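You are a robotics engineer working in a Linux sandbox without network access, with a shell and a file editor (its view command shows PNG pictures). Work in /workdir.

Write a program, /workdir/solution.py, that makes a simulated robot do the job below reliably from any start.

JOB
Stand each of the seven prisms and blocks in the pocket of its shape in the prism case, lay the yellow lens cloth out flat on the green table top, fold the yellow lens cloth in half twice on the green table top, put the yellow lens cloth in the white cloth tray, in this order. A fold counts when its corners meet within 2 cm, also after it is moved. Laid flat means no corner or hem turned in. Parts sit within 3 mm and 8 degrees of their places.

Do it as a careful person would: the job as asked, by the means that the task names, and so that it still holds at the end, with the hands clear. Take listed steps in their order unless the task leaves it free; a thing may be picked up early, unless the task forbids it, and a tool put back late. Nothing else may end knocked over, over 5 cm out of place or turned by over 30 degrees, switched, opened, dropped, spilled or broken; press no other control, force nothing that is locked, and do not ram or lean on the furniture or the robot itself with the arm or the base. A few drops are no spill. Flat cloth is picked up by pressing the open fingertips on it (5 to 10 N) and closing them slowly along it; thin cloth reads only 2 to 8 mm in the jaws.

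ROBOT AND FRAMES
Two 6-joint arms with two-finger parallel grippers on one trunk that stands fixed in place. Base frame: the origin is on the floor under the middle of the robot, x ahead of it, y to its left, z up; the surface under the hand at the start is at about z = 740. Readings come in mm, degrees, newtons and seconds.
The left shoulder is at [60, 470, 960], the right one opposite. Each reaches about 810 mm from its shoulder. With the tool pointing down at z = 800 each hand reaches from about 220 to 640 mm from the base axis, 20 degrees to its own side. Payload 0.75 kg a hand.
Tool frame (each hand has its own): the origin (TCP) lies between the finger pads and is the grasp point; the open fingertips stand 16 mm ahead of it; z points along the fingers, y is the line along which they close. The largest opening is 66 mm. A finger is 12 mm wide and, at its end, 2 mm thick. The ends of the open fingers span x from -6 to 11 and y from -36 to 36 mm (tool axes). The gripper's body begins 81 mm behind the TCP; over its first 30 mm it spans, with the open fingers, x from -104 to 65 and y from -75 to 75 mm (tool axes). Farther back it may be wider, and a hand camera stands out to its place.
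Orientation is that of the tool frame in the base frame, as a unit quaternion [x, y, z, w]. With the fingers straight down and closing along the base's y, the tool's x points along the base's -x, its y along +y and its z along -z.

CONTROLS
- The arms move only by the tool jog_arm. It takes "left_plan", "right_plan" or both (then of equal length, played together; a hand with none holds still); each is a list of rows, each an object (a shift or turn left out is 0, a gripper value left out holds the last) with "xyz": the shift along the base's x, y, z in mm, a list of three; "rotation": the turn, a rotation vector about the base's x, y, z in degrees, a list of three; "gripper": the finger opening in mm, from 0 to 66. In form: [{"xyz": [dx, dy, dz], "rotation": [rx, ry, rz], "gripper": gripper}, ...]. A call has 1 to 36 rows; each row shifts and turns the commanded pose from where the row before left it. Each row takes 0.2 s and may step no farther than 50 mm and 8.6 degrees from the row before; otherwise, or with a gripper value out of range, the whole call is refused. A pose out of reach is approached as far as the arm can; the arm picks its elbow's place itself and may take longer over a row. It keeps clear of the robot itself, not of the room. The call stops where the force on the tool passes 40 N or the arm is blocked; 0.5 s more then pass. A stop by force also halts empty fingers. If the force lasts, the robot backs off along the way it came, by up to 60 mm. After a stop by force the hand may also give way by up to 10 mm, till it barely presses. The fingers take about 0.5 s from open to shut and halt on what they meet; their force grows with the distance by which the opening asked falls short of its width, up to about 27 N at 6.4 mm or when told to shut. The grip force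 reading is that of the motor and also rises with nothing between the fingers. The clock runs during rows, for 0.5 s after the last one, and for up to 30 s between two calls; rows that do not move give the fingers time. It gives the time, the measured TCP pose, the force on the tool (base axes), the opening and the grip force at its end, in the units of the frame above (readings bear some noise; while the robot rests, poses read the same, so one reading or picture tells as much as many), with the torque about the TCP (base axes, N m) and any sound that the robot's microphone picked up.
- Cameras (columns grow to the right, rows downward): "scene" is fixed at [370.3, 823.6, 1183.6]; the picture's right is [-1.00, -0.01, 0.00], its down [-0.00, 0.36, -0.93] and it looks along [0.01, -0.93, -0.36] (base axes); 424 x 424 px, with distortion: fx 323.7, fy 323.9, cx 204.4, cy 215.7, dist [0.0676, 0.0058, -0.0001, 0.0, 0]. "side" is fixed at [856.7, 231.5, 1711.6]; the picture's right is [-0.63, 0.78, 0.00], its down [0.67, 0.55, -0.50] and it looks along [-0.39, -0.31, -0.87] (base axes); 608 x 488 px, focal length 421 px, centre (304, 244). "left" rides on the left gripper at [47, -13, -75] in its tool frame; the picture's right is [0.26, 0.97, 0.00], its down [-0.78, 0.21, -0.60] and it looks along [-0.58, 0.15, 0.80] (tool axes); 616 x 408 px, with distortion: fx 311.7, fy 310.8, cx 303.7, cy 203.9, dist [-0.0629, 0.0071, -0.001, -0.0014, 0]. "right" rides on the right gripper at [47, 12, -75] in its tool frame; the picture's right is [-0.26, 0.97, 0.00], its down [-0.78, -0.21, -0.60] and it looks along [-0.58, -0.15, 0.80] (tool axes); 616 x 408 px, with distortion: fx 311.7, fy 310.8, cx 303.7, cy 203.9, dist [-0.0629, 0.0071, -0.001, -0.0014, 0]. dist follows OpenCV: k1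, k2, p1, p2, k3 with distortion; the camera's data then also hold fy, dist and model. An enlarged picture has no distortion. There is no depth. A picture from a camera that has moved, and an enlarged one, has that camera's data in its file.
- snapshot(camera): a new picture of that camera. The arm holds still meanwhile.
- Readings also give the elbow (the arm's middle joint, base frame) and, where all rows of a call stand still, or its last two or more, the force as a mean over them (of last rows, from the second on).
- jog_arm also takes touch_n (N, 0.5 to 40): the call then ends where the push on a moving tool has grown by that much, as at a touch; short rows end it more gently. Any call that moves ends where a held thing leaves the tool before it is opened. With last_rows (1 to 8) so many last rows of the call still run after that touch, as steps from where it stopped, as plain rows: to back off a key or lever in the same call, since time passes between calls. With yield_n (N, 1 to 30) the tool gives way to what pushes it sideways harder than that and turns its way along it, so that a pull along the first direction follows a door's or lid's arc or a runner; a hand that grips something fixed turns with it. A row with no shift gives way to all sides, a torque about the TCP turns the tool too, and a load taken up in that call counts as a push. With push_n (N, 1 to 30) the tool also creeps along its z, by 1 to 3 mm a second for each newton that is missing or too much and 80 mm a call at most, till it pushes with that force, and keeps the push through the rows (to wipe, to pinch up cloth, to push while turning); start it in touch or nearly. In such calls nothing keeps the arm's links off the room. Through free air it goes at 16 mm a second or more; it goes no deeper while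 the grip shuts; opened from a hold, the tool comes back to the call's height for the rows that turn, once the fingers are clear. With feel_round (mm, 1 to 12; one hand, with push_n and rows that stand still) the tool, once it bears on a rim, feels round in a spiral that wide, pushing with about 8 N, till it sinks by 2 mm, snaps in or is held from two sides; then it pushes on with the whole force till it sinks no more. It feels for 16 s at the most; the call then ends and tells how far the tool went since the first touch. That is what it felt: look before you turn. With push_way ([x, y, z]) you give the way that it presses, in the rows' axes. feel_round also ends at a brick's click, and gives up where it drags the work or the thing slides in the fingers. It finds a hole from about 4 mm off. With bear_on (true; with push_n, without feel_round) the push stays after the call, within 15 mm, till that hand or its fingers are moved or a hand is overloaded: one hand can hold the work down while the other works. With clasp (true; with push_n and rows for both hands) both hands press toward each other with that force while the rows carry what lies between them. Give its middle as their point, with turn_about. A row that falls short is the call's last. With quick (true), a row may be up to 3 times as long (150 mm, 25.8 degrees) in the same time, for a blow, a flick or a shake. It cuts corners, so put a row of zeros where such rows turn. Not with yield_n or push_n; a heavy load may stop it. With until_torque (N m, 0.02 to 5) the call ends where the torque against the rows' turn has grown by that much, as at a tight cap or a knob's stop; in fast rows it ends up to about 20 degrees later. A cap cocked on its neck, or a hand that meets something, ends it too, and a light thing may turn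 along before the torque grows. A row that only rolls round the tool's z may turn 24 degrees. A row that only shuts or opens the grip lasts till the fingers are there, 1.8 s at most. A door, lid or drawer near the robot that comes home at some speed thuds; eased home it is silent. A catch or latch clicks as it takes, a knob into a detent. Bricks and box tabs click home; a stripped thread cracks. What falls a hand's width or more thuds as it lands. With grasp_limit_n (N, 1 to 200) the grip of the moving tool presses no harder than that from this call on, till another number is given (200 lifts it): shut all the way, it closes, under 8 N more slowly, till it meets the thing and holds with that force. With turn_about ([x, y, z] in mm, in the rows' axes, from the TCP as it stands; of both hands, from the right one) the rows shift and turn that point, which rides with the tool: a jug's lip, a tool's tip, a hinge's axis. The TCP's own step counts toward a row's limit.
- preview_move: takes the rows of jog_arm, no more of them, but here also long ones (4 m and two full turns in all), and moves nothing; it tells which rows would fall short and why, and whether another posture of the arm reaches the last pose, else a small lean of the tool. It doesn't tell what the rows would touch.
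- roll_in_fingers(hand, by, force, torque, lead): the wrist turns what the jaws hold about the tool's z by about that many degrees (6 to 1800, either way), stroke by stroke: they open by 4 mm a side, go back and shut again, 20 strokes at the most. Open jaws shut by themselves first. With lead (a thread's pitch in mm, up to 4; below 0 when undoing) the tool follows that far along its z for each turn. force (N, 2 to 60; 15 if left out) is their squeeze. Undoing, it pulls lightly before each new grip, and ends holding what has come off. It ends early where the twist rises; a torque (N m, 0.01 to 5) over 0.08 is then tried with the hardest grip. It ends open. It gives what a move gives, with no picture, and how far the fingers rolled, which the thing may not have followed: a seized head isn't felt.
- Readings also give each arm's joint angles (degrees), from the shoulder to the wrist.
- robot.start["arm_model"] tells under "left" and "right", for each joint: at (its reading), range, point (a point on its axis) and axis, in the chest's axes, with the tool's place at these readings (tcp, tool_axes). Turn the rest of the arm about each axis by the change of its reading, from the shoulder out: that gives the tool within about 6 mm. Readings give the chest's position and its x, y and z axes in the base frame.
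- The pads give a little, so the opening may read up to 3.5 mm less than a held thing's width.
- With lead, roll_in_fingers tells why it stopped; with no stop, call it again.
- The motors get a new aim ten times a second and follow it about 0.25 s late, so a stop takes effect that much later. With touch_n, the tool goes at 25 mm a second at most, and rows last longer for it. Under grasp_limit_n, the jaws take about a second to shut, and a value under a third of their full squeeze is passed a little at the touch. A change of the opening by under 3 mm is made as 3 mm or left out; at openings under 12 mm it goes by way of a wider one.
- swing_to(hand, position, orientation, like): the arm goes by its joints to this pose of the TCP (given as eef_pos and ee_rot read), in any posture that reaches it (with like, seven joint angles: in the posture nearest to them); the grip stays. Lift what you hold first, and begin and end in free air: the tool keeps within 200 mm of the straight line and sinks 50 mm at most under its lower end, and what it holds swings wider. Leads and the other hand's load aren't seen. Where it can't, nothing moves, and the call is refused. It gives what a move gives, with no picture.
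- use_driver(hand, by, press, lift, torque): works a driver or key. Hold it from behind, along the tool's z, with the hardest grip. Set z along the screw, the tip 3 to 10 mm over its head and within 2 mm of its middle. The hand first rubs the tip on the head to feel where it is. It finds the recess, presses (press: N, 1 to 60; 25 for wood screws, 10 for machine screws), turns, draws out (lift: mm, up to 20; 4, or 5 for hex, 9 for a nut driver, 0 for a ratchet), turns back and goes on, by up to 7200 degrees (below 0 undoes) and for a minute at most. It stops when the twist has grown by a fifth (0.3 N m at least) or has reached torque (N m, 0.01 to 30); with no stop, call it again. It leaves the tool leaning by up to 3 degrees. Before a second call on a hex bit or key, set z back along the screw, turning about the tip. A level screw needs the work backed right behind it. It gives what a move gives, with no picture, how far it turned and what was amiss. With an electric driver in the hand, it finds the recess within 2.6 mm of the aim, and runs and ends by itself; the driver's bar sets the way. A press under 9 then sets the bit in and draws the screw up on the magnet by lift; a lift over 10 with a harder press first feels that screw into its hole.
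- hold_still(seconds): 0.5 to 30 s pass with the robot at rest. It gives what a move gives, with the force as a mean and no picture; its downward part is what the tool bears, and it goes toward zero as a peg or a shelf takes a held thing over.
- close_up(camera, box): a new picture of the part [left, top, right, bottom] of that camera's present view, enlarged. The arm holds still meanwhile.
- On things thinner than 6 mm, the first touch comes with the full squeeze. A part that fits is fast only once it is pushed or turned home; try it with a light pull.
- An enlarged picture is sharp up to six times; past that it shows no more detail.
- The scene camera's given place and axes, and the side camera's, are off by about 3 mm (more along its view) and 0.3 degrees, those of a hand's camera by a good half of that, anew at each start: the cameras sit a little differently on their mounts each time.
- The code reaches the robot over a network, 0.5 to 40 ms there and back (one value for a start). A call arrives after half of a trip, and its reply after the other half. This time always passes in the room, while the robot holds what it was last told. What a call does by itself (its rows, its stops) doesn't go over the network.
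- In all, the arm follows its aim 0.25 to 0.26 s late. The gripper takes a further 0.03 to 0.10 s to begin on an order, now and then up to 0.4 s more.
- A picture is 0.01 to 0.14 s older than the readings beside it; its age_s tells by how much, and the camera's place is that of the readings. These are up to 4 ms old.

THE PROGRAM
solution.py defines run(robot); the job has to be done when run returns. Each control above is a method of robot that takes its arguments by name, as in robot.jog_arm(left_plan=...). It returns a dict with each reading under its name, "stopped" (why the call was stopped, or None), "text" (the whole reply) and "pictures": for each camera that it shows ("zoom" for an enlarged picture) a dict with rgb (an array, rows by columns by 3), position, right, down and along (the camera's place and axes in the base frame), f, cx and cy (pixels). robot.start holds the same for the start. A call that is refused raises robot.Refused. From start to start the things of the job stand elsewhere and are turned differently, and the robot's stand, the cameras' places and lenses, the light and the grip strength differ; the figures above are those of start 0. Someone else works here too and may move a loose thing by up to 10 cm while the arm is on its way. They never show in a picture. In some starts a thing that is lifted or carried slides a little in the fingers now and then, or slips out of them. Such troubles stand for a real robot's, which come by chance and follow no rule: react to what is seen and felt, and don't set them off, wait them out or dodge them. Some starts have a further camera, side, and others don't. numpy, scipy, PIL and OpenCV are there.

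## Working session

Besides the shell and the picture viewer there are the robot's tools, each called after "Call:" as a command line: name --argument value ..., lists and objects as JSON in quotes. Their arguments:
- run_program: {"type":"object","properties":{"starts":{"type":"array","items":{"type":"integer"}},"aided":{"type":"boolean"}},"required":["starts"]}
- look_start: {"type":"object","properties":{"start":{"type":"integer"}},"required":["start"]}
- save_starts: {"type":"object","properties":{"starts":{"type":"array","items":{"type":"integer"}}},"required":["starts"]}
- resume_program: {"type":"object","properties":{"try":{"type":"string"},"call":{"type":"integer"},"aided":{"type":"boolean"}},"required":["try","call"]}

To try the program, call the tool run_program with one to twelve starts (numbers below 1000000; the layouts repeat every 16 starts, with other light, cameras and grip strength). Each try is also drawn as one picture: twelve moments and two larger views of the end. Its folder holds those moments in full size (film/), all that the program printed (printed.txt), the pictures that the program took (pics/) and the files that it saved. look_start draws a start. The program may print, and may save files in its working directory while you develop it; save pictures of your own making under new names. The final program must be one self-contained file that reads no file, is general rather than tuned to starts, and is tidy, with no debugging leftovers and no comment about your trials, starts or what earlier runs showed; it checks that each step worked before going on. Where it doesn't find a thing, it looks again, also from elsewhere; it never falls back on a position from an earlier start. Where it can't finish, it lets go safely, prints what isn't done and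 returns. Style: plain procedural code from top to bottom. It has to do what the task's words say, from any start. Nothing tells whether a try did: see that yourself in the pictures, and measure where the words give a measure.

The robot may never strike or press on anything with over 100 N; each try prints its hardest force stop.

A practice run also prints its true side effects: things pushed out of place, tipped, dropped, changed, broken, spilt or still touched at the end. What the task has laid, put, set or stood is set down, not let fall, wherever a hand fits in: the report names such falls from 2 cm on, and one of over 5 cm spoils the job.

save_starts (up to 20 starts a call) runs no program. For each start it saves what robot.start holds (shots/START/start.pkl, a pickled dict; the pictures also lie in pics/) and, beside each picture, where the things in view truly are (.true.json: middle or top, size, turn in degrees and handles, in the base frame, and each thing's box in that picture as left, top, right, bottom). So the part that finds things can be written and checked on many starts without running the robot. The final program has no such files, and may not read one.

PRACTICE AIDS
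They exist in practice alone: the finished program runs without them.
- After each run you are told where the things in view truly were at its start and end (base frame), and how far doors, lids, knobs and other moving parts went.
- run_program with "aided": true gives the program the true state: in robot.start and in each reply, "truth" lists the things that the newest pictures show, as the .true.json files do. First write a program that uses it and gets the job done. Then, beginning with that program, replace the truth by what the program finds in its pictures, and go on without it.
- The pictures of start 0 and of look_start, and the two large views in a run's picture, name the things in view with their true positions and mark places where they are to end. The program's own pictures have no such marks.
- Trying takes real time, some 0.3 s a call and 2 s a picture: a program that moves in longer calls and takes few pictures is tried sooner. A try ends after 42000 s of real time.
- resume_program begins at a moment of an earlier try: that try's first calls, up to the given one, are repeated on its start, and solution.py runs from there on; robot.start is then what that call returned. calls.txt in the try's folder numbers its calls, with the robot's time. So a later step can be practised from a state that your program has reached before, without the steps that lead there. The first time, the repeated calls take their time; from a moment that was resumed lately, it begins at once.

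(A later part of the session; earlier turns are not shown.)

```bash
cd /workdir; cat src/70_cloth.py src/80_fold.py
```

```text
# ---------------------------------------------------------------- seeing the cloth and the tray

CLOTH_SIDE, TRAY_SIDE, TRAY_HEIGHT = 290.0, 210.0, 25.0
MAP_STEP = 2.0
MAP = grid_on((150, -800), (950, 600), MAP_STEP, TABLE_Z + 1.5)
SQUARE = np.array([[1.0, 1], [-1, 1], [-1, -1], [1, -1]]) / 2


def cloth_mask(view):
    r, g, b = np.moveaxis(cv2.GaussianBlur(view["rgb"], (0, 0), 0.6) + 4.0, -1, 0).clip(1.0)
    return (r * g > 3.0 * b * b) & (r > 0.9 * g) & (r < 1.55 * g) & (g > 35)


def largest_patch(mask):
    labels = ndimage.label(mask)[0]
    return ndimage.binary_fill_holes(labels == 1 + np.bincount(labels.ravel(), minlength=2)[1:].argmax())


def depth_in(region):
    """How far each cell of the map lies inside a region; below zero outside it."""
    inner, outer = (cv2.distanceTransform(part.astype(np.uint8), cv2.DIST_L2, 5) for part in (region, ~region))
    return (inner - outer - np.where(region, 0.5, -0.5)).clip(-500, 500) * MAP_STEP


def map_at(values, points):
    cells = (np.asarray(points, float)[..., :2] - MAP[0, 0, :2]) / MAP_STEP
    return ndimage.map_coordinates(values, [cells[..., 1], cells[..., 0]], order=1, mode="nearest")


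def region_of(polygon):
    cells = (np.asarray(polygon)[:, :2] - MAP[0, 0, :2]) / MAP_STEP * 16
    return cv2.fillPoly(np.zeros(MAP.shape[:2], np.uint8), [cells.round().astype(np.int32)], 1, shift=4) > 0


def outline_of(region):
    """Points round a region of the map, counter-clockwise and 2 mm apart."""
    contours = cv2.findContours(region.astype(np.uint8), cv2.RETR_EXTERNAL, cv2.CHAIN_APPROX_NONE)[0]
    line = max(contours, key=len)[::-1, 0] * MAP_STEP + MAP[0, 0, :2]
    line = ndimage.gaussian_filter1d(line, 0.8, axis=0, mode="wrap")
    line = np.r_[line, line[:1]]
    marks = np.r_[0.0, np.cumsum(np.linalg.norm(np.diff(line, axis=0), axis=1))]
    return np.array([np.interp(np.arange(0.0, marks[-1] - 1.0, 2.0), marks, axis) for axis in line.T]).T


def rectangle(place, length, width):
    """The corners of a level rectangle round a pose, counter-clockwise from its far left one."""
    return apply(place, np.c_[SQUARE * [length, width], np.zeros(4)])


def swing_all(goals, floor=TABLE_Z + 70.0, grip=66.0):
    """Take hands through free air to their joints, together."""
    tracks = {hand: swing_track(hand, q, floor, ()) for hand, q in goals.items()}
    follow(pace(tracks, 45.0), {hand: [grip] for hand in goals})
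    return all(gap(tool(hand), tool_at(hand, q))[0] < 15.0 or swing(hand, q, floor) for hand, q in goals.items())


def rest(hand):
    return posture_for(hand, (world[hand]["shoulder"] + [280.0, 0.0, 60.0], pointing(0.0, 15.0)))


def watch(spot, distance=510.0):
    """Pictures of a spot of the table from high above, taken by the hands that are near enough."""
    target, goals = lifted(spot, TABLE_Z), {}
    reach = {hand: np.linalg.norm((target - world[hand]["shoulder"])[:2]) for hand in HANDS}
    near = [hand for hand in HANDS if reach[hand] <= max(770.0, min(reach.values()))]
    for hand in near:
        outward = heading(target - world[hand]["shoulder"])
        goals[hand] = viewpoint(hand, target, distance, sight_line(outward, 18.0), (305, 95 + 50 * len(near)), outward)
    near = [hand for hand in near if goals[hand] is not None]
    swing_all({hand: goals[hand] if hand in near else rest(hand) for hand in HANDS})
    return [look(hand) for hand in near]


def chart(views):
    """Maps of the cloth, of the bare table and of all that the views show."""
    yellow, seen = share_seen(views, [cloth_mask(view) for view in views], MAP)
    green = share_seen(views, [table_and_glass(view)[0] for view in views], MAP)[0]
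    return largest_patch(yellow > np.maximum(0.3, 1.1 * green)), green > 0.3, seen > 0.5


def see_cloth():
    """The cloth's outline, from as many views as it takes to see all of it; None if it is nowhere on the table."""
    views, spot, outline = [], world["cloth"], None
    elsewhere = [(450, -50), (520, -380), (520, 250), (680, -250), (420, -600), (420, 550)]
    for _ in range(7):
        views += watch(spot)
        cloth, _, seen = chart(views)
        if cloth.sum() * MAP_STEP ** 2 < 5000.0:
            spot = elsewhere[0]
            elsewhere = elsewhere[1:] + [spot]
            continue
        outline, world["cloth"] = outline_of(cloth), MAP[cloth].mean(axis=0)
        cut = outline[map_at(depth_in(seen), outline) < 3.0]
        if len(cut) < 3:
            break
        spot = cut[np.linalg.norm(cut - spot[:2], axis=1).argmax()]
    return outline


def area_of(outline):
    return cv2.contourArea(outline.astype(np.float32))


def four_corners(outline, out):
    """An outline's corners as a rectangle's, counter-clockwise from the far left one as seen along the heading `out`."""
    yaw = out + wrap(cv2.minAreaRect(outline.astype(np.float32))[2] - out, 90.0)
    return [{"at": outline[(outline @ bearing(yaw + angle)[:2]).argmax()], "inward": yaw + angle + 180.0, "angle": 90.0}
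            for angle in (45.0, 135.0, 225.0, 315.0)]


def shape_of(outline, corners):
    """The lengths of the left, near, right and far side between four corners, and how far the outline strays from them."""
    points = np.array([corner["at"] for corner in corners])
    stray = max(abs(cv2.pointPolygonTest(points.astype(np.float32), point, True)) for point in outline.tolist())
    return np.linalg.norm(np.roll(points, -1, axis=0) - points, axis=1), stray


def quadrangle(outline, out):
    """Where straight lines along an outline's four sides meet, counter-clockwise from the far left as seen along `out`."""
    ends, lines = np.array([corner["at"] for corner in four_corners(outline, out)]), []
    for first, last in zip(ends, np.roll(ends, -1, axis=0)):
        length, along = np.linalg.norm(last - first), unit(last - first)
        x, y = np.array([along, [-along[1], along[0]]]) @ (outline - (first + last) / 2).T
        own = (np.abs(x) < 0.5 * length - 14.0) & (np.abs(y) < 35.0)
        dx, dy, *point = cv2.fitLine((outline[own] if own.sum() > 5 else np.array([first, last])).astype(np.float32),
                                     cv2.DIST_HUBER, 1.5, 0.01, 0.01).ravel()
        lines.append([-dy, dx, dy * point[0] - dx * point[1]])
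    meetings = np.cross(np.roll(lines, 1, axis=0), lines)
    return meetings[:, :2] / (meetings[:, 2:] + 1e-9)


def on_side(quad, side, share=0.5):
    """A spot on the left, near, right or far side (0 to 3) of a quadrangle, described like a corner."""
    first, last = quad[side], quad[(side + 1) % 4]
    return {"at": first + share * (last - first), "inward": heading(last - first) + 90.0, "angle": 180.0, "square": True}


def find_tray(views):
    """The pose of the tray's floor, by matching a white square on the green; None if the views do not show it."""
    greens = [table_and_glass(view)[0] for view in views]
    whites = [(view["rgb"].min(axis=2) > 85) & ~green & ~cloth_mask(view) for view, green in zip(views, greens)]
    white, green = (share_seen(views, masks, MAP + (TRAY_HEIGHT - 4.0) * UP)[0] for masks in (whites, greens))
    evidence, half, best = np.float32(white * (MAP[..., 0] > 200.0) - green), 90, (0.0, None)
    for yaw in np.arange(-45.0, 45.0, 1.5):
        pattern = np.zeros((2 * half + 1, 2 * half + 1), np.float32)
        for side, value in ((TRAY_SIDE + 40.0, -1.0), (TRAY_SIDE, 1.0), (TRAY_SIDE - 70.0, 0.3)):
            corners = (SQUARE @ turn(2, yaw)[:2, :2].T * side / MAP_STEP + half) * 16
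            cv2.fillPoly(pattern, [corners.round().astype(np.int32)], value, shift=4)
        _, score, _, (x, y) = cv2.minMaxLoc(cv2.filter2D(evidence, -1, pattern / np.abs(pattern).sum()))
        if score > best[0]:
            best = (score, (lifted(MAP[y, x], TABLE_Z + 3.0), turn(2, yaw)))
    return best[1] if best[0] > 0.4 else None


def corners_along(outline):
    """The convex corners of an outline, each with its place, inward bisector and angle."""
    def angles(reach):
        ahead, behind = np.roll(outline, -reach, axis=0) - outline, np.roll(outline, reach, axis=0) - outline
        return np.degrees(np.arctan2(behind[:, 1], behind[:, 0]) - np.arctan2(ahead[:, 1], ahead[:, 0])) % 360, ahead

    wide, ahead = angles(14)
    fine = angles(6)[0]
    blunt = wide + fine
    peaks = np.flatnonzero((blunt == ndimage.minimum_filter1d(blunt, 21, mode="wrap")) & (wide < 150))
    return [{"at": outline[k], "inward": heading(ahead[k]) + wide[k] / 2, "angle": wide[k],
             "doubt": abs(wide[k] - 92.0) + 0.7 * abs(fine[k] - 98.0)} for k in peaks]


def in_the_way(corners):
    """How far the tray has to go to the right, along its own side, to leave room for a cloth with these corners."""
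    return (-(corners - world["tray"][0]) @ world["tray"][1][:, 1]).max(axis=-1) + TRAY_SIDE / 2 + 28.0


def choose_place(length, width, nearest_x=250.0):
    """The pose at which a rectangle of cloth has room, within reach of both hands; the tray may have to give way."""
    room = depth_in(world["free"] | (MAP[..., 1] < world["tray"][0][1] + 160.0) & (MAP[..., 0] > 235.0))
    clear = depth_in(~region_of(rectangle(world["case"], *2 * CASE_HALF[:2])))
    middles, best = grid_on((380, -250), (520, 200), 5.0, TABLE_Z).reshape(-1, 1, 3), (np.inf, None)
    for yaw in range(-30, 31, 5):
        corners = rectangle((np.zeros(3), turn(2, yaw)), length, width)
        rim = middles + along_outline(corners[:, :2], 20.0, 0.0)[0]
        nearest, push = map_at(clear, rim).min(axis=1), in_the_way(middles + corners)
        cost = 2.0 * (18.0 - map_at(room, rim).min(axis=1)).clip(0) + 0.4 * abs(yaw)
        cost += 3.0 * (25.0 - nearest).clip(0) + 0.4 * (55.0 - nearest).clip(0)
        cost += 0.3 * (20.0 - map_at(clear, rim + 60.0 * bearing(yaw)).min(axis=1)).clip(0)
        cost += 3.0 * (nearest_x - rim[..., 0].min(axis=1)).clip(0) + np.where(push > 0, 12.0 + 0.1 * push, 0.0)
        for hand, own in zip(HANDS, (corners[:2], corners[2:])):
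            reach = np.linalg.norm((middles + own - world[hand]["shoulder"])[..., :2], axis=2).max(axis=1)
            cost += 0.1 * (reach - 560.0).clip(0) + 0.4 * (reach - 670.0).clip(0) + 10.0 * (reach - 715.0).clip(0)
        best = min(best, (cost.min(), (middles[cost.argmin(), 0], turn(2, yaw))), key=lambda option: option[0])
    return best[1]


# ---------------------------------------------------------------- handling the cloth

TIP = np.array([0.0, 0.0, 16.0])
# Ways to pinch a corner. A nip and a scrape have one fingertip on the cloth and plough the corner up to it with the
# other; the wider scrape takes all layers. Their tries, in order: the opening, how far inside the corner its middle
# lies, and the roll that keeps the outer fingertip on the table.
CLOTH_PINCHES = {"nip": [(32.0, 9.0, 4.5), (36.0, 14.0, 4.5), (32.0, 23.0, 0.0)],
                 "scrape": [(42.0, 11.0, 6.0), (50.0, 15.0, 5.0), (52.0, 19.0, 4.0)],
                 "spine": [(50.0, 13.0, 2.0), (56.0, 18.0, 2.0), (60.0, 24.0, 0.0)],
                 "pleat": [(44.0, 13.0, 0.0), (50.0, 16.0, 0.0), (56.0, 20.0, 0.0)]}
# How far a corner springs ahead of the fingertips when they let go of it in a fold.
SPRING = {"nip": 14.0, "scrape": 0.0}


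def tip(hand):
    return apply(tool(hand), TIP)


def tip_pose(point, yaw, lean):
    """The pose that puts the lower part of the fingertips on a point."""
    R = pointing(yaw, lean)
    return point + UP * 6.0 * abs(R[2, 0]) + np.clip(lean / 6.0, -4.0, 4.0) * bearing(yaw) - R @ TIP, R


def effort(hand, pose):
    """Joints for a pose and how awkward they are; (None, inf) out of reach."""
    q = posture_for(hand, pose)
    if q is None:
        return None, np.inf
    beyond = np.array([q[1] - 60.0, 48.0 - q[2], abs(q[3]), 40.0 - q[4], abs(q[5]) - 100.0]).clip(0)
    return q, beyond @ [2.0, 1.5, 0.1, 1.0, 0.3]


def arm_points(hand, q):
    """Points on a hand's body and its forearm."""
    pose, (_, elbow, wrist) = tool_at(hand, q), chain(hand, q)
    forearm = [box_corners(point, [25.0] * 3) for point in np.linspace(wrist, elbow, 6)]
    return np.concatenate([apply(pose, BODY_CORNERS), apply(pose, BODY[:, 0]), [apply(pose, TIP)], *forearm])


def apart(ways):
    """How much room both hands leave each other in these stances."""
    for hand, way in ways.items():
        if "points" not in way:
            way["points"] = arm_points(hand, way["q"])
    return min(clearance(ways[a]["pose"], ways[a]["gape"], ways[b]["points"]) for a, b in (HANDS, HANDS[::-1]))


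def things():
    """Points on the tray's rim, on the case and on the prisms."""
    rim = along_outline(SQUARE * TRAY_SIDE, 6.0, 0.0)[0]
    return np.concatenate([apply(world["tray"], rim + z * UP) for z in (8.0, TRAY_HEIGHT - 3.0)] + [obstacles(None)])


def stances(hand, options, gape=0.0):
    """From (point, yaw, lean, cost), the ways in which a hand can have its fingertips there; the best first."""
    ways, points = [], things()
    for point, yaw, lean, cost in options:
        pose = tip_pose(point, yaw, lean)
        q, awkward = effort(hand, pose)
        if q is not None:
            room = clearance(pose, gape, points[np.abs(points - pose[0]).max(axis=1) < 170.0])
            cost += awkward + 0.25 * abs(lean - 15.0) + 3.0 * max(0.0, 14.0 - room)
            if room > 4.0:
                ways.append({"cost": cost, "point": point, "yaw": yaw, "lean": lean, "gape": gape, "pose": pose, "q": q})
    return sorted(ways, key=lambda way: way["cost"])


def joint_stances(options):
    """Choices from each hand's stances that keep the hands apart; the best first."""
    choices = itertools.product(*(ways[:36] for ways in options.values()))
    for choice in sorted(choices, key=lambda ways: sum(way["cost"] for way in ways)):
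        if len(choice) == 1 or apart(dict(zip(options, choice))) > 30.0:
            yield dict(zip(options, choice))


def closing_way(corner, yaw):
    """The heading from the outer finger to the inner one."""
    return corner["inward"] + wrap(yaw + 90.0 - corner["inward"], 180.0)


def pinch_point(corner, depth):
    return lifted(corner["at"], TABLE_Z) + depth * bearing(corner["inward"])


def hover_joints(hand, way):
    """Joints that hold a hand over its stance, so that its camera has the spot in plain view; None out of reach."""
    for back, rise in ((35.0, 70.0), (15.0, 55.0), (0.0, 40.0)):
        point = way["point"] + rise * UP - (back + 0.85 * rise * np.tan(np.radians(way["lean"]))) * bearing(way["yaw"])
        q = joints_for(hand, tip_pose(point, way["yaw"], way["lean"]), way["q"], 0.5)
        if q is not None:
            return q
    return None


def pinch_stances(hand, corner, kinds, penalty=lambda yaw: 0.0):
    """Stances for pinching a corner in these ways; `penalty` weighs the hand's heading."""
    found = []
    for kind in kinds:
        gape, depth, roll = CLOTH_PINCHES[kind][0]
        spread = [90] if kind == "pleat" else [0] if corner.get("square") else range(-45, 46, 15)
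        options = [(pinch_point(corner, depth), yaw, lean, 0.1 * abs(off) + penalty(yaw))
< truncated lines 298-300 >
...stances(hand, options, gape)[:45]:
            way.update(kind=kind, corner=corner, hover=hover_joints(hand, way))
            way["cost"] += effort(hand, pinch_pose(way, -6.0, roll))[1] - effort(hand, way["pose"])[1]
            found += [way] * bool(way["hover"] is not None and way["cost"] < np.inf)
    return sorted(found, key=lambda way: way["cost"])


def has_cloth(hand):
    return 0.8 < opening(hand) < 14.0


def sharpened(corner, view):
    """A corner as a close view shows it, but no farther off, as a raised one seems to be; None if it is not there."""
    cloth, _, seen = chart([view])
    outline = outline_of(cloth) if cloth.any() else np.zeros((0, 2))
    outline = outline[(np.linalg.norm(outline - corner["at"], axis=1) < 28.0) & (map_at(depth_in(seen), outline) > 3.0)]
    if len(outline) < 8:
        return None
    away = np.linalg.norm(outline - corner["at"], axis=1)
    depth = outline @ bearing(corner["inward"])[:2] + 0.2 * away if corner["angle"] < 140.0 else away
    found, sight = outline[depth.argmin()], unit(corner["at"] - view["pose"][0][:2])
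    if corner.get("square"):
        inward = bearing(corner["inward"])[:2]
        return dict(corner, at=corner["at"] + np.clip((found - corner["at"]) @ inward, -4.0, 4.0) * inward)
    return dict(corner, at=found - max(0.0, (found - corner["at"]) @ sight - 3.0) * sight)


def inspect(chosen):
    """Take the hands over their stances, and give the corners as seen from there; None if one is not found."""
    swing_all({hand: way["hover"] for hand, way in chosen.items()}, TABLE_Z + 65.0)
    corners = {hand: sharpened(way["corner"], look(hand)) for hand, way in chosen.items()}
    return None if None in corners.values() else corners


def pinch_pose(way, height, roll):
    """A stance's pose at a height, rolled so that the outer fingertip is the lower one."""
    position, R = tip_pose(way["point"] + height * UP, way["yaw"], way["lean"])
    rolled = to_matrix(roll * bearing(closing_way(way["corner"], way["yaw"]) - 90.0)) @ R
    return position + (R - rolled) @ TIP + way["gape"] / 2 * abs(rolled[2, 1]) * UP, rolled


def press_and_close(chosen):
    """Press the open fingertips on the cloth's corners and close them slowly."""
    def poses(height):
        return {hand: pinch_pose(way, height, way["roll"]) for hand, way in chosen.items()}

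    high = {hand: shifted(pose, -0.5 * chosen[hand]["lean"] * bearing(chosen[hand]["yaw"])) for hand, pose in poses(42.0).items()}
    move({hand: [high[hand], pose] for hand, pose in poses(13.0).items()}, 15.0, {hand: way["gape"] for hand, way in chosen.items()})
    settle(poses(8.0), 1.5, 2)
    if max(gap(tool(hand), pose)[0] for hand, pose in poses(8.0).items()) > 15.0:
        return
    move({hand: [pose] for hand, pose in poses(-2.0).items()}, 4.0)
    for _ in range(5):
        plans, rows = {}, int(max(opening(hand) for hand in chosen) / 4.0) + 1
        for hand, way in chosen.items():
            left = opening(hand) * (opening(hand) > 6.0)
            step = (way["kind"] != "pleat") * left / rows / 2 * bearing(closing_way(way["corner"], way["yaw"]))
            plans[hand + "_plan"] = [{"gripper": left}] + [{"gripper": float(gape), "xyz": step.tolist()}
                                                           for gape in np.linspace(left, 0.0, rows + 1)[1:]] + [{}, {}]
        reply = take_readings(world["robot"].jog_arm(push_n=7.0, push_way=[0, 0, -1], **plans))
        if not reply["stopped"] and all(opening(hand) < 6.0 or reply[hand + "_gripper_force"] > 12.0 for hand in chosen):
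            break
    if any(opening(hand) > 3.5 and world["readings"][hand + "_gripper_force"] < 12.0 for hand in chosen):
        log("EARLY", opening("left"), opening("right"))
        set_grips({hand: 0.0 for hand in chosen}, 3)


def release(hands, gape=24.0):
    """Open the fingers a little and lift them off the cloth."""
    set_grips({hand: gape for hand in hands}, 3)
    move({hand: [shifted(tool(hand), 25.0 * UP - 25.0 * tool(hand)[1][:, 2])] for hand in hands}, 10.0)


def pinch(chosen):
    """Pinch up the cloth at these stances, deeper where a hand misses. Tells whether all hands have got it."""
    empty = dict(chosen)
    for attempt in range(3):
        corners = inspect(empty)
        if corners is None:
            break
        for hand, way in empty.items():
            gape, depth, roll = CLOTH_PINCHES[way["kind"]][attempt]
            way.update(corner=corners[hand], point=pinch_point(corners[hand], depth), gape=gape, depth=depth, roll=roll)
            world[hand]["stance"] = way
        press_and_close(empty)
        empty = {hand: way for hand, way in empty.items() if not has_cloth(hand) or opening(hand) < 1.25}
        if not empty:
            return True
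        release(empty)
    if len(empty) < len(chosen):
        release([hand for hand in chosen if hand not in empty])
    return False


def plan_way(ways, yaws, start):
    """Poses that lead the fingertips through points, near the headings wished for, with the hands leaning as their
    reach needs. Gives them and the last stances, or None."""
    poses, last = {hand: [] for hand in ways}, start
    for k in range(len(next(iter(ways.values())))):
        choices = {}
        for hand, way in ways.items():
            yaw, lean, most = last[hand]["yaw"], last[hand]["lean"], min(47.0 + 0.4 * (way[k][2] - TABLE_Z), 85.0)
            choices[hand] = stances(hand, [
                (way[k], yaw + spin, min(lean + tilt, most), 0.15 * (abs(spin) + abs(tilt)) + 0.4 * abs(wrap(yaw + spin - yaws[hand][k])))
                for spin in (-80, -50, -30, -15, -5, 0, 5, 15, 30, 50, 80) for tilt in (-40, -25, -10, 0, 10, 25, 40)
                if -36.0 < lean + tilt <= most + 10.0])
        last = next(joint_stances(choices), None)
        if last is None:
            return None
        for hand, way in last.items():
            poses[hand].append(way["pose"])
    return poses, last


def lead(ways, yaws, speed=25.0):
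    """Lead the fingertips through points. Tells whether they got through, still holding the cloth."""
    plan = plan_way(ways, yaws, {hand: world[hand]["stance"] for hand in ways})
    if plan is None or not all(has_cloth(hand) for hand in ways):
        return False
    for hand in ways:
        world[hand]["stance"] = plan[1][hand]
    return move(plan[0], speed) and all(has_cloth(hand) for hand in ways)


def bar():
    """Middle, heading from right to left, and length of the line between the fingertips of both hands."""
    line = tip("left") - tip("right")
    return (tip("left") + tip("right")) / 2, heading(line), np.linalg.norm(line)


def lead_bar(steps, speed=25.0):
    """Lead the line between the fingertips through steps like those of bar(); the hands turn with it."""
    ways = {hand: [middle + side * length * bearing(angle) for middle, angle, length in steps]
            for hand, side in zip(HANDS, (0.5, -0.5))}
    return lead(ways, {hand: [angle + world[hand]["to bar"] for _, angle, _ in steps] for hand in HANDS}, speed)


def stretch(middle, angle, length, most):
    """Draw the hands apart till the cloth holds them back. Gives the length at which it is just taut."""
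    while length < most and lead_bar([(middle, angle, length + 9.0)], 10.0):
        length += 9.0
        taut = bar()[2]
        if taut < length - 6.0:
            lead_bar([(middle, angle, 2 * taut - length - 6.0)], 10.0)
            return taut - 6.0
    return length


def draping(end, out, hang, room=np.inf):
    """The fingertips' way down that trails a hanging cloth onto the table, to lie from `end` along `out`."""
    steps = hang * np.array([(1.34, 1.2), (1.22, 1.03), (0.97, 0.88), (0.6, 0.55), (0.25, 0.2), (0.08, 0.04), (0, 0)])
    return [np.maximum(end + min(x, room) * out + (z + 7.0) * UP, [205.0, -np.inf, 0.0]) for x, z in steps]


def lay_down(end, out, across, hang, most=0.0, slack=6.0):
    """Lift the cloth by both hands, draw it taut up to the length `most`, and trail it onto the table.

    Gives the distance between the hands, or None if it went wrong.
    """
    (middle, angle, length), way = bar(), draping(end, out, hang)
    for hand in HANDS:
        world[hand]["to bar"] = world[hand]["stance"]["yaw"] - angle
    top = lifted(end + 0.7 * hang * out, way[0][2])
    rise = [(lifted(middle + t * (top - middle), TABLE_Z + z * (top[2] - TABLE_Z)), angle + t * wrap(across - angle),
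             length - slack) for t, z in ((0.0, 0.15), (0.05, 0.4), (0.2, 0.7), (0.45, 0.9), (0.7, 1.0), (1.0, 1.0))]
    if not lead_bar(rise):
        return None
    length = stretch(top, across, length - slack, most)
    return length if lead_bar([(point, across, length) for point in way]) else None


def trail(hand, way, yaws):
    """Lift the cloth by one hand till it hangs free, and trail it down this way. Tells whether it went well."""
    first = tip(hand)
    rise = [lifted(first + t * (way[0] - first), TABLE_Z + z * (way[0][2] - TABLE_Z))
            for t, z in ((0.0, 0.13), (0.0, 0.4), (0.1, 0.65), (0.3, 0.9), (0.7, 1.0))]
    return lead({hand: rise + way}, {hand: np.interp(range(len(rise + way)), (1, len(rise)), yaws)})


def trail_across(hand, place):
    """Trail the cloth along a free strip of the table that both hands reach. Gives its direction, or None."""
    blocked, lanes, shoulder = cKDTree(things()[things()[:, 0] > 200.0, :2]), [], world[hand]["shoulder"]
    for angle, x, y in itertools.product(range(0, 360, 15), (-30, 0, 30, 60), range(-90, 91, 30)):
        out = bearing(angle)
        lane = place[0] + [x, y, 0.0] + np.outer(np.linspace(-190.0, 190.0, 17), out)
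        cost = (130.0 - blocked.query(lane[:, :2])[0].min()).clip(0) + 4.0 * (265.0 - lane[:, 0].min()).clip(0)
        reach = np.linalg.norm([(lane[0] - shoulder)[:2], (draping(lane[0], out, 360.0)[0] - shoulder)[:2]], axis=1)
        cost += 1.5 * (reach - [680.0, 720.0]).clip(0).sum() + 0.3 * abs(lane[8, 1]) + 0.3 * abs(abs(out[1]) * 100.0 - 70.0)
        lanes.append((cost, lane[0], out))
    for _, end, out in sorted(lanes, key=lambda lane: lane[0])[:12:2]:
        if trail(hand, draping(end, out, 360.0), [heading(end - shoulder)] * 2):
            return out
    return None


def put_down(place):
    """Set down whatever the hands still hold, and let go of it."""
    holding = [hand for hand in HANDS if has_cloth(hand)]
    if holding and tip(holding[-1])[2] > TABLE_Z + 30.0:
        hand = max(holding, key=opening)
        other, holding = HANDS[hand == "left"], [hand]
        release([other], 66.0)
        swing(other, rest(other))
        if trail_across(hand, place) is None and has_cloth(hand):
            outward = heading(place[0] - world[hand]["shoulder"])
            low = stances(hand, [(place[0] + 20.0 * UP, outward, lean, 0.0) for lean in (0, 15, 30, 45)])
            swing(hand, low[0]["q"], TABLE_Z + 200.0, 25.0)
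    if holding:
        release(holding)


def folding_way(way, goal):
    """The fingertips' way from a stance on a corner to where that corner comes to lie on the corner `goal`."""
    back = unit(lifted(way["corner"]["at"] - goal["at"], 0.0))
    first, last = way["point"], pinch_point(goal, way.get("depth", 15.0)) + SPRING[way["kind"]] * back
    return [lifted(first + t * (last - first), TABLE_Z + z) for t, z in (
        (0.07, 25), (0.25, 70), (0.45, 115), (0.55, 115), (0.75, 70), (0.92, 28), (1.0, 9))]


def fold_over(moved, goals, kinds):
    """Lay two corners of the cloth on two others, one with each hand. Tells whether the hands got through with it."""
    along = heading(moved["left"]["at"] - moved["right"]["at"])

    def square(yaw):
        return 0.6 * abs(wrap(yaw - along, 180.0))

    def yaws(chosen):
        return {hand: np.linspace(way["yaw"], way["yaw"] + wrap(along - way["yaw"], 180.0), 7) for hand, way in chosen.items()}

    tried, options = set(), {hand: pinch_stances(hand, moved[hand], [kinds[hand]], square) for hand in HANDS}
    for chosen in joint_stances(options):
        sides = tuple(wrap(way["yaw"] - along + 90.0) > 0 for way in chosen.values())
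        if sides not in tried and plan_way({hand: folding_way(chosen[hand], goals[hand]) for hand in HANDS}, yaws(chosen), chosen):
            break
        tried.add(sides)
    else:
        return False
    if not pinch(chosen) or not lead({hand: folding_way(chosen[hand], goals[hand]) for hand in HANDS}, yaws(chosen), 18.0):
        return False
    settle({hand: world[hand]["stance"]["pose"] for hand in HANDS}, 1.5, 2)
    release(HANDS)
    return True


def push_tray(distance):
    """Slide the tray along its own side, to the right or (below zero) back, with the open right fingers."""
    way = -world["tray"][1][:, 1] * np.sign(distance)
    first, last = (lifted(world["tray"][0] + (travel - TRAY_SIDE / 2) * way, TABLE_Z + 8.0) for travel in (-28.0, abs(distance) - 11.0))
    for lean, side in itertools.product((0, 15, -15, 30), (0, 180)):
        poses = [tip_pose(point, heading(way) + side, lean) for point in (first + 60.0 * UP, first, last, last - 15.0 * way + 60.0 * UP)]
        joints = [posture_for("right", pose) for pose in poses]
        if all(q is not None for q in joints) and np.ptp(joints, axis=0).max() < 60.0:
            return swing("right", joints[0], grip=60.0) and all(move({"right": [pose]}, 10.0) for pose in poses[1:])
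    return False


def drag(strokes):
    """Press shut fingers on the cloth's top layer and slide it; `strokes` holds each hand's point and shift."""
    options = {hand: stances(hand, [(point, heading(point - world[hand]["shoulder"]) + off, lean, 0.1 * abs(off))
                                    for off in (-40, -20, 0, 20, 40) for lean in (0, 15, 30, 40)])
               for hand, (point, _) in strokes.items()}
    chosen = next(joint_stances(options), None)
    if chosen is None:
        return False
    def poses(height):
        return {hand: shifted(way["pose"], height * UP) for hand, way in chosen.items()}
    swing_all({hand: joints_for(hand, pose, chosen[hand]["q"], 0.5) for hand, pose in poses(45.0).items()}, TABLE_Z + 45.0, 0.0)
    move({hand: [pose] for hand, pose in poses(10.0).items()}, 10.0)
    move({hand: [pose] for hand, pose in poses(1.0).items()}, 4.0)
    goals = {hand: tip(hand) + shift for hand, (_, shift) in strokes.items()}
    for _ in range(3):
        lacks = {hand: lifted(goal - tip(hand), 0.0) for hand, goal in goals.items()}
        log("  lack", {h: v.round(1).tolist() for h, v in lacks.items()}, [tip(h)[2].round(1) for h in lacks], [world["readings"][h + "_force"] for h in lacks])
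        if max(np.linalg.norm(lack) for lack in lacks.values()) < 2.0:
            break
        plans = {hand + "_plan": [{}] + [{"xyz": (lack / 6).tolist()}] * 6 for hand, lack in lacks.items()}
        take_readings(world["robot"].jog_arm(push_n=3.0, push_way=[0, 0, -1], **plans))
    move({hand: [shifted(tool(hand), 40.0 * UP)] for hand in strokes}, 10.0)
    return True
```

```bash
cd /workdir; cat src/85_spread.py src/90_start.py; cat dev/cl.py dev/mid.py dev/hooks.py dev/trace.py dev/mk.sh
```

```text
# ---------------------------------------------------------------- spreading and folding the cloth

def lies_flat(outline):
    sides, stray = shape_of(outline, four_corners(outline, 0.0))
    return sides.min() > 0.915 * CLOTH_SIDE and area_of(outline) > 0.95 * CLOTH_SIDE ** 2 and stray < 13.0


def spot_on(outline, k, doubt):
    """A point of an outline, described like a corner."""
    ahead, behind = outline[(k + 12) % len(outline)] - outline[k], outline[k - 12] - outline[k]
    angle = (heading(behind) - heading(ahead)) % 360.0
    return {"at": outline[k], "inward": heading(ahead) + angle / 2, "angle": angle, "doubt": doubt}


def likely_corners(outline, last):
    """An outline's corners, with less doubt on those that the last lay makes likely to be the cloth's own."""
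    corners, is_open = corners_along(outline), area_of(outline) > 0.72 * CLOTH_SIDE ** 2
    known = [(spot, doubt) for spot, doubt in last["held"] if doubt < 12.0 or is_open]
    if last["out"] is not None:
        known.append((outline[(outline @ last["out"][:2]).argmax()], 0.0))
    for spot, doubt in known:
        near = [corner for corner in corners if np.linalg.norm(corner["at"] - spot[:2]) < 32.0]
        if not near:
            near = [spot_on(outline, np.linalg.norm(outline - spot[:2], axis=1).argmin(), 40.0)]
            corners += near
        corner = min(near, key=lambda corner: corner["doubt"])
        corner["doubt"] = corner["doubt"] + 20.0 if is_open and doubt else 1.0 + 0.2 * min(corner["doubt"], 40.0)
    for corner in corners:
        corner["doubt"] += 25.0 * sum(np.linalg.norm(corner["at"] - spot) < 40.0 for spot in last["missed"])
    return corners


def pairs_along(outline, corners, spent):
    """Pairs of spots on an outline that may be neighbouring corners of the cloth, with their doubt; the best first."""
    pairs = []
    for first in sorted(corners, key=lambda corner: corner["doubt"])[:4]:
        within = np.linalg.norm(outline - first["at"], axis=1) < 0.85 * CLOTH_SIDE
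        for second in corners + [spot_on(outline, k, 50.0) for k in np.flatnonzero(within != np.roll(within, 1))]:
            span = np.linalg.norm(first["at"] - second["at"])
            doubt = first["doubt"] + min(second["doubt"], 50.0) + 0.15 * max(0.0, 275.0 - span) + 1.5 * max(0.0, span - 298.0)
            if spent and all(min(np.linalg.norm(c["at"] - spot[:2]) for spot in spent) < 55.0 for c in (first, second)):
                doubt += 70.0
            if span > 150.0 and first["doubt"] < min(second["doubt"], 35.0):
                pairs.append((doubt, first, second))
    return sorted(pairs, key=lambda pair: pair[0])


def trailing(outline, left, right):
    """1 if the cloth lies beyond the line between two spots, as the robot sees it; -1 if it lies before it."""
    return 1.0 if (outline.mean(axis=0) - right["at"]) @ bearing(heading(left["at"] - right["at"]) - 90.0)[:2] > 0 else -1.0


def turned_stances(pair, end, across, kinds, squareness=0.0):
    """Stances for both hands on a pair of spots that suit them also when the pair has been turned to lie round `end`."""
    line = pair[0]["at"] - pair[1]["at"]
    options = {}
    for hand, corner, side in zip(HANDS, pair, (0.5, -0.5)):
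        outward = heading(end + side * np.linalg.norm(line) * bearing(across) - world[hand]["shoulder"]) - across + heading(line)
        options[hand] = pinch_stances(hand, corner, kinds, lambda yaw: 0.25 * max(0.0, abs(wrap(yaw - outward)) - 45.0)
                                      + squareness * abs(wrap(yaw - heading(line), 180.0)))
    return next(joint_stances(options), None)


def spreading_hold(outline, last, place):
    """The stances from which the cloth is likeliest to open: of both hands, or else of one; None if there are none."""
    corners, spent = likely_corners(outline, last), [spot for spot, _ in last["held"]]
    if len(spent) == 1 and last["out"] is not None:
        spent.append(outline[(outline @ last["out"][:2]).argmax()])
    best, across = (110.0, None), heading(place[1][:, 1])
    for doubt, *pair in pairs_along(outline, corners, spent)[:6]:
        for left, right in (pair, pair[::-1]):
            swivel = abs(wrap(heading(left["at"] - right["at"]) - across))
            if swivel < 125.0 and doubt < best[0]:
                end = place[0] - trailing(outline, left, right) * CLOTH_SIDE / 2 * place[1][:, 0]
                chosen = turned_stances((left, right), end, across, ["nip"])
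                if chosen:
                    cost = doubt + 0.05 * swivel + 0.2 * sum(way["cost"] for way in chosen.values())
                    best = min(best, (cost, chosen), key=lambda option: option[0])
    if best[1] is None:
        for corner, hand in itertools.product(corners, HANDS):
            for way in pinch_stances(hand, corner, ["nip"])[:1]:
                best = min(best, (corner["doubt"] + 0.3 * way["cost"] - 1e3, {hand: way}), key=lambda option: option[0])
    return best[1]


def spread_cloth():
    """Lay the cloth out flat, by hanging it from spots ever nearer to two of its corners. Gives its outline, or None."""
    place, last = world["place"], {"held": [], "out": None, "missed": []}
    for _ in range(14):
        outline = see_cloth()
        if outline is None or lies_flat(outline):
            return outline
        world["last"] = last
        checkpoint("w%d" % _)
        chosen = spreading_hold(outline, last, place)
        log("CHOSE", chosen and {h: (w["corner"]["at"].round().tolist(), round(w["corner"]["doubt"])) for h, w in chosen.items()})
        if chosen is None:
            return None
        for hand in HANDS:
            if hand not in chosen:
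                swing(hand, rest(hand))
        if not pinch(chosen):
            last["missed"] += [way["corner"]["at"] for way in chosen.values()]
            continue
        if len(chosen) == 1:
            out = trail_across(*chosen, place)
        else:
            out = place[1][:, 0] * trailing(outline, *(way["corner"] for way in chosen.values()))
            if lay_down(place[0] - (CLOTH_SIDE / 2 - 15.0) * out, out, heading(place[1][:, 1]), 280.0, 340.0) is None:
                out = None
        held = [(tip(hand), way["corner"]["doubt"]) for hand, way in chosen.items()]
        last = {"held": [] if out is None else held, "out": out, "missed": []}
        put_down(place)
        world["cloth"] = place[0]
    return None


def turn_strip(corners, place):
    """Lift the cloth by the ends of its fold, and lay it lengthwise on a place. Tells whether that went well."""
    pair, hang = (corners[0], corners[3]), CLOTH_SIDE / 2
    for side in (-1.0, 1.0):
        out, across = side * place[1][:, 1], heading(side * place[1][:, 0])
        end = place[0] - (hang / 2 - 18.0) * out
        chosen = turned_stances(pair, end, across, ["scrape"], 0.6)
        if chosen:
            return pinch(chosen) and lay_down(end, out, across, hang, 300.0) is not None
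    return False


def carry_to_tray(corner):
    """Lift the folded cloth by its closed corner and lay it in the tray. Tells whether the hand got through with it."""
    ways = pinch_stances("right", corner, ["squeeze"])
    swing("left", rest("left"))
    if not ways or not pinch({"right": ways[0]}):
        return False
    diagonal = heading(world["tray"][1][:, 0]) + 45.0
    diagonal = corner["inward"] + wrap(diagonal - corner["inward"], 90.0)
    way = draping(world["tray"][0] - 92.0 * bearing(diagonal), bearing(diagonal), 195.0, 208.0)
    return trail("right", way, ways[0]["yaw"] + np.array([0.0, diagonal - corner["inward"]]))


# ---------------------------------------------------------------- the job

def wake_up(robot):
    start = robot.start
    world.update(robot=robot, sightings=[], stay=0, case=None, loose={}, seated={}, missed=[],
                 lenses={camera: as_view(picture) for camera, picture in start["pictures"].items()})
    for hand in HANDS:
        shoulder = np.array(start["arm_model"][hand]["point"][1]) + [0.0, 0.0, start["chest position"][2]]
        world[hand] = {"shoulder": shoulder, "calibration": np.zeros(len(CALIBRATION_SPREAD)), "slack": np.zeros(6)}
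        world[hand]["q"] = read_joints(hand, start)
        world[hand]["mount"] = compose(inverse(tool(hand)), world["lenses"][hand]["pose"])
    take_readings(start)
trace('calibrate_arm','pinch','lay_down','stretch','push_tray','trail','fold_over',args=0)
def TC(): return np.array(TRUTH['yellow lens cloth']['own_corners'])
def own():
    t=TRUTH.get('yellow lens cloth'); return t and (np.array(t['own_corners']).astype(int).tolist(),t['lies_open'],t['top_z'])
_pw=plan_way
def plan_way(*a):
    r=_pw(*a)
    if r is None: log('NO PLAN',_short(list(a[0].values())[0]))
    return r
_sc=see_cloth
def see_cloth():
    world['tag']='watch'; o=_sc(); world['tag']=None
    if o is not None:
        sides,stray=shape_of(o,four_corners(o,0.)); log('SEE area',area_of(o)/9e4,sides.round(),stray,own())
    return o
_insp=inspect
def inspect(ch):
    world['tag']='hover'; r=_insp(ch); world['tag']=None
    log(' inspect',{h[0]:(w['corner']['at'].round().tolist(),r and r[h]['at'].round().tolist(),round(w['yaw']),w['lean'],round(w['cost'])) for h,w in ch.items()}); return r
_rel=release
def release(hands,gape=24.):
    hs=[h for h in hands if has_cloth(h)]
    if hs and 'yellow lens cloth' in TRUTH:
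        world['tag']='held'; [look(h) for h in hs]; world['tag']=None; T=TC()
        log(' HELD',{h[0]:(tip(h).round().tolist(),opening(h),[(k,(T[k]-tip(h)).round().tolist()) for k in range(4) if np.linalg.norm(T[k]-tip(h))<60]) for h in hs})
    return _rel(hands,gape)
def prepare(robot):
    wake_up(robot); locate_case(); swing('right',rest('right'),grip=66.)
    calibrate_arm('left',['left']); swing('left',rest('left')); calibrate_arm('right',['left','right'])
    for n in OUTLINES:
        if n in TRUTH: world['loose'][n]=(np.array(TRUTH[n]['centre']),np.eye(3))
    world['tag']='survey'; views=watch(np.array([420,-350,0]))+watch(np.array([420,30,0])); world['tag']=None
    world['tray']=world['tray at first']=find_tray(views); log('tray',_short(world['tray']),TRUTH['white cloth tray']['centre'],TRUTH['white cloth tray']['yaw'])
    cloth,green,seen=chart(views); world['free']=ndimage.binary_closing(green|cloth|~seen,np.ones((3,3)))
    world['place']=choose_place(295,295); need=in_the_way(rectangle(world['place'],295,295)); log('place',_short(world['place']),need)
    world['cloth']=MAP[cloth].mean(axis=0)
    if need>0:
        swing('left',rest('left')); push_tray(need+5); world['tray']=find_tray(watch(world['tray'][0]-need*world['tray'][1][:,1])); log('tray',_short(world['tray']))
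    checkpoint('cal')

_pc=press_and_close
def press_and_close(ch):
    T=TC(); _pc(ch)
    for h,w in ch.items():
        d=np.linalg.norm(T[:,:2]-w['corner']['at'],axis=1); k=d.argmin(); seen=world.setdefault('pinched',[])
        log('PINCH',h[0],w['kind'],int(w['depth']),'off %d lean %d ang %d'%(wrap(w['yaw']+90-w['corner']['inward'],180),w['lean'],w['corner']['angle']),'k%d d%d z%d'%(k,d[k],T[k,2]-741),'used' if k in seen else 'new','open',opening(h))
        if d[k]<20 and has_cloth(h): seen.append(k)
def spread4():
    T=TC(); D=np.linalg.norm(T[:,None]-T[None],axis=2); return 'D01 %.0f D32 %.0f D03 %.0f D12 %.0f D02 %.0f D13 %.0f'%(D[0,1],D[3,2],D[0,3],D[1,2],D[0,2],D[1,3])
def rel(i,j,out):
    T=TC(); d=T[i]-T[j]; return '%d/%d: %+.0f %+.0f %+.0f'%(i,j,d@bearing(out),d@bearing(out+90),d[2])
def folded(tag,out):
    T=TC(); D=np.linalg.norm(T[:,None]-T[None],axis=2); o=np.argsort(T[:,2])
    log('RES',tag,'max %.0f'%D.max(),'plan %.0f'%np.linalg.norm(T[:,None,:2]-T[None,:,:2],axis=2).max(),[rel(i,j,out) for i in range(4) for j in range(i) if D[i,j]<80])
def probe(tag,cams=('scene',)):
    world['tag']=tag
    for c in cams: look(c)
    world['tag']=None
    log('  probe',tag,TC().astype(int).tolist(),{h[0]:(tip(h).round().astype(int).tolist(),opening(h)) for h in HANDS})
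def take(spots,kinds):
    options={h:pinch_stances(h,spots[h],[kinds[h]]) for h in spots}
    chosen=next(joint_stances(options),None)
    if chosen is None: log('no stances',{h:len(o) for h,o in options.items()}); return False
    for h in HANDS:
        if h not in spots: swing(h,rest(h))
    return pinch(chosen)
def sides(q): return np.linalg.norm(np.roll(q,-1,axis=0)-q,axis=1).round()
def finish(tag,out,middle):
    put_down(world['place']); world['cloth']=middle; o=see_cloth(); q=quadrangle(o,out); log('QUAD',sides(q)); folded(tag,out); checkpoint(tag); return q
def fold1(q,slack=1.):
    place=world['place']; ex=place[1][:,0]; out=heading(ex)
    r=take(dict(left=on_side(q,0),right=on_side(q,2)),dict(left='pleat',right='pleat')); probe('pinched',HANDS)
    r=r and lay_down(place[0]-55*ex,ex,out+90,145.,0.,slack)
    return finish('fold1',out,place[0])
def fold2(q,slack=1.,kind='scrape'):
    place=world['place']; ey=place[1][:,1]; out=heading(place[1][:,0])
    r=take(dict(left=on_side(q,1),right=on_side(q,3)),dict(left=kind,right=kind)); probe('pinched',HANDS)
    mid=lifted(q.mean(0),TABLE_Z)
    r=r and lay_down(mid+70*ey,-ey,out+180,145.,0.,slack)
    return finish('fold2',out,mid)
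def pairs_by_end(along):
    T=TC(); o=np.argsort(T[:,:2]@along[:2]); return [tuple(o[2:]),tuple(o[:2])]
def true_drag(hands,along,out,top,short=0.):
    """hands[0] at the +along end. top: ids of the top layer's corners"""
    T=TC(); q=quadrangle(world['outline'],0.); gauge=lifted(q.mean(0),0)*0; st={}
    for h,pr,sg in zip(hands,pairs_by_end(along),(1,-1)):
        t=[k for k in pr if k in top][0]; b=[k for k in pr if k not in top][0]
        d=lifted(T[b]-T[t],0)-short*out; st[h]=(lifted(T[t]-sg*35*along-(25 if d@out>0 else 80)*out,TABLE_Z),d)
    log('strokes',_short(st)); drag(st)
_sc2=see_cloth
def see_cloth():
    world['outline']=_sc2(); return world['outline']
def spine_carry(hands,side,end,out,tag):
    q=quadrangle(world['outline'],0.)
    if len(hands)==1: spots={hands[0]:on_side(q,side)}
    else: spots={h:on_side(q,side,s) for h,s in zip(hands,(.13,.87))}
    if not take(spots,{h:'spine' for h in hands}): return finish(tag,0.,world['cloth'])
    probe('pinched',hands); folded('pinched',0.)
    if len(hands)==2:
        (m,a,l)=bar(); r=lay_down(end,out,a+wrap(heading(out)-spots[hands[0]]['inward']),120.,0.,1.)
    else:
        h=hands[0]; y=world[h]['stance']['yaw']; r=trail(h,draping(end,out,120.),[y,y+wrap(heading(out)-spots[h]['inward'])])
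    return finish(tag,0.,end+60*out)
FILM=[None]
def film(tag,cam='scene'):
    world['tag']='film:'+tag; look(cam,FILM[0]); world['tag']=None
    log('  film',tag,TC().astype(int).tolist(),{h[0]:(tip(h).round().astype(int).tolist(),opening(h)) for h in HANDS})
def lay_filmed(end,out,across,hang,slack=1.,marks=()):
    (middle,angle,length),way=bar(),draping(end,out,hang)
    for h in HANDS: world[h]['to bar']=world[h]['stance']['yaw']-angle
    top=lifted(end+0.7*hang*out,way[0][2])
    steps=[(lifted(middle+t*(top-middle),TABLE_Z+z*(top[2]-TABLE_Z)),angle+t*wrap(across-angle),length-slack) for t,z in ((0.,.15),(.05,.4),(.2,.7),(.45,.9),(.7,1.),(1.,1.))]+[(p,across,length-slack) for p in way]
    cuts=[0]+list(marks)+[len(steps)]
    for a,b in zip(cuts,cuts[1:]):
        if not lead_bar(steps[a:b]): return False
        if marks: film('step%d'%b); log({h:(round(world[h]['stance']['yaw']-world[h]['to bar']-steps[b-1][1]),world[h]['stance']['lean']) for h in HANDS})
    return True
def top_ids(across,out):
    m,a,l=bar(); s=(TC()-m)@bearing(a-90); return list(np.flatnonzero(s*(bearing(across-90)@out)<0))


# ================= DEV HOOKS (not in the final program)
import pickle as _pk, time as _tm, traceback as _tb
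VERBOSE=False; _out=[]; VIEWS=[]; MOVES=[]; TRUTH={}
def log(*a):
    if not _out: _out.append(open('out.txt','w'))
    np.set_printoptions(precision=2,suppress=True,linewidth=200)
    _out[0].write('[%d %.0fs] '%(_Rob.n,world.get('readings',{}).get('clock',0))+' '.join(('%.2f'%x if isinstance(x,float) else str(x)) for x in a)+'\n'); _out[0].flush()
class _Rob:
    n=0
    def __init__(s,r): s.r=r; s.start=r.start; s.Refused=r.Refused; s.note(r.start)
    def note(s,o):
        for t in o.get('truth') or []: TRUTH[t['name']]=t
    def __getattr__(s,name):
        def f(**k):
            o=getattr(s.r,name)(**k); _Rob.n+=1; s.note(o)
            if o.get('stopped'): log('STOPPED',name,o['stopped'][:150])
            if k.get('push_n') and VERBOSE: log('TEXT',o['text'][:900].replace('\n',' | '))
            for key in o:
                if 'short' in key: log('SHORT',key,str(o[key])[:150])
            return o
        return f
_look=look
def look(camera,around=None):
    v=_look(camera,around); v['n']=_Rob.n
    VIEWS.append(dict(v,rgb=cv2.imencode('.png',v['rgb'].astype(np.uint8))[1],tag=world.get('tag'),truth=dict(TRUTH)))
    return v
_follow=follow
def follow(paths,grips=None,**o):
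    before={h:(world[h]['q'].copy(),world[h]['slack'].copy()) for h in paths}
    r=_follow(paths,grips,**o)
    for h in paths: MOVES.append((h,before[h],np.array(paths[h]),world[h]['q'].copy(),r,o))
    return r
def dump():
    _pk.dump(dict(views=VIEWS,moves=MOVES,world={k:v for k,v in world.items() if k not in('robot','readings')},truth=TRUTH,ckpt=CKPT),open('log.pkl','wb'))
def dev_run(robot,fn):
    try: fn(_Rob(robot))
    except Exception: log(_tb.format_exc()); print("EXC",_tb.format_exc()[-200:])
    finally: log('cpu',_tm.process_time()); dump()
CKPT={}
def checkpoint(name):
    w={k:v for k,v in world.items() if k not in('robot','surveyed','lenses')}
    w['readings']={k:v for k,v in w['readings'].items() if k not in('pictures','truth')}
    w['lenses']={c:dict(v,rgb=v['rgb'].shape) for c,v in world['lenses'].items()}
    CKPT[name]=(_Rob.n,_pk.dumps(w)); log('CHECKPOINT',name,_Rob.n)
def restore(robot,blob):
    import base64,zlib
    n,b=_pk.loads(zlib.decompress(base64.b64decode(blob))); world.update(_pk.loads(b)); _Rob.n=n; world['robot']=robot
    for v in world['lenses'].values(): v['rgb']=np.zeros(v['rgb'],np.float32)
def _short(x):
    if isinstance(x,tuple) and len(x)==2 and isinstance(x[0],np.ndarray) and x[0].shape==(3,) and getattr(x[1],'shape',0)==(3,3):
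        return '<%s tilt%.0f yaw%.0f>'%(np.round(x[0],1).tolist(),np.degrees(np.arccos(np.clip(x[1][2,2],-1,1))),heading(x[1][:,0]))
    if isinstance(x,(tuple,list)): return '('+', '.join(_short(y) for y in x[:6])+')'
    if isinstance(x,dict): return 'view' if 'rgb' in x else '{'+', '.join(k[:6]+':'+_short(v) for k,v in x.items())+'}'
    if isinstance(x,np.ndarray): return str(np.round(x,1).tolist()) if x.size<13 else 'arr'+str(x.shape)
    if isinstance(x,(float,np.floating)): return '%.2f'%x
    return str(x)[:40]
_depth=[0]
def trace(*names,args=3):
    for n in names:
        def mk(n,f):
            def g(*a,**k):
                _depth[0]+=1
                try: r=f(*a,**k)
                finally: _depth[0]-=1
                log('  '*_depth[0]+n,_short(a[:args]),'->',_short(r),'open %.1f %.1f'%(opening('left'),opening('right')))
                return r
            return g
        globals()[n]=mk(n,globals()[n])
#!/bin/bash
cd /workdir; cat src/*.py dev/hooks.py dev/trace.py "$@" > solution.py; python3 -m py_compile solution.py
```

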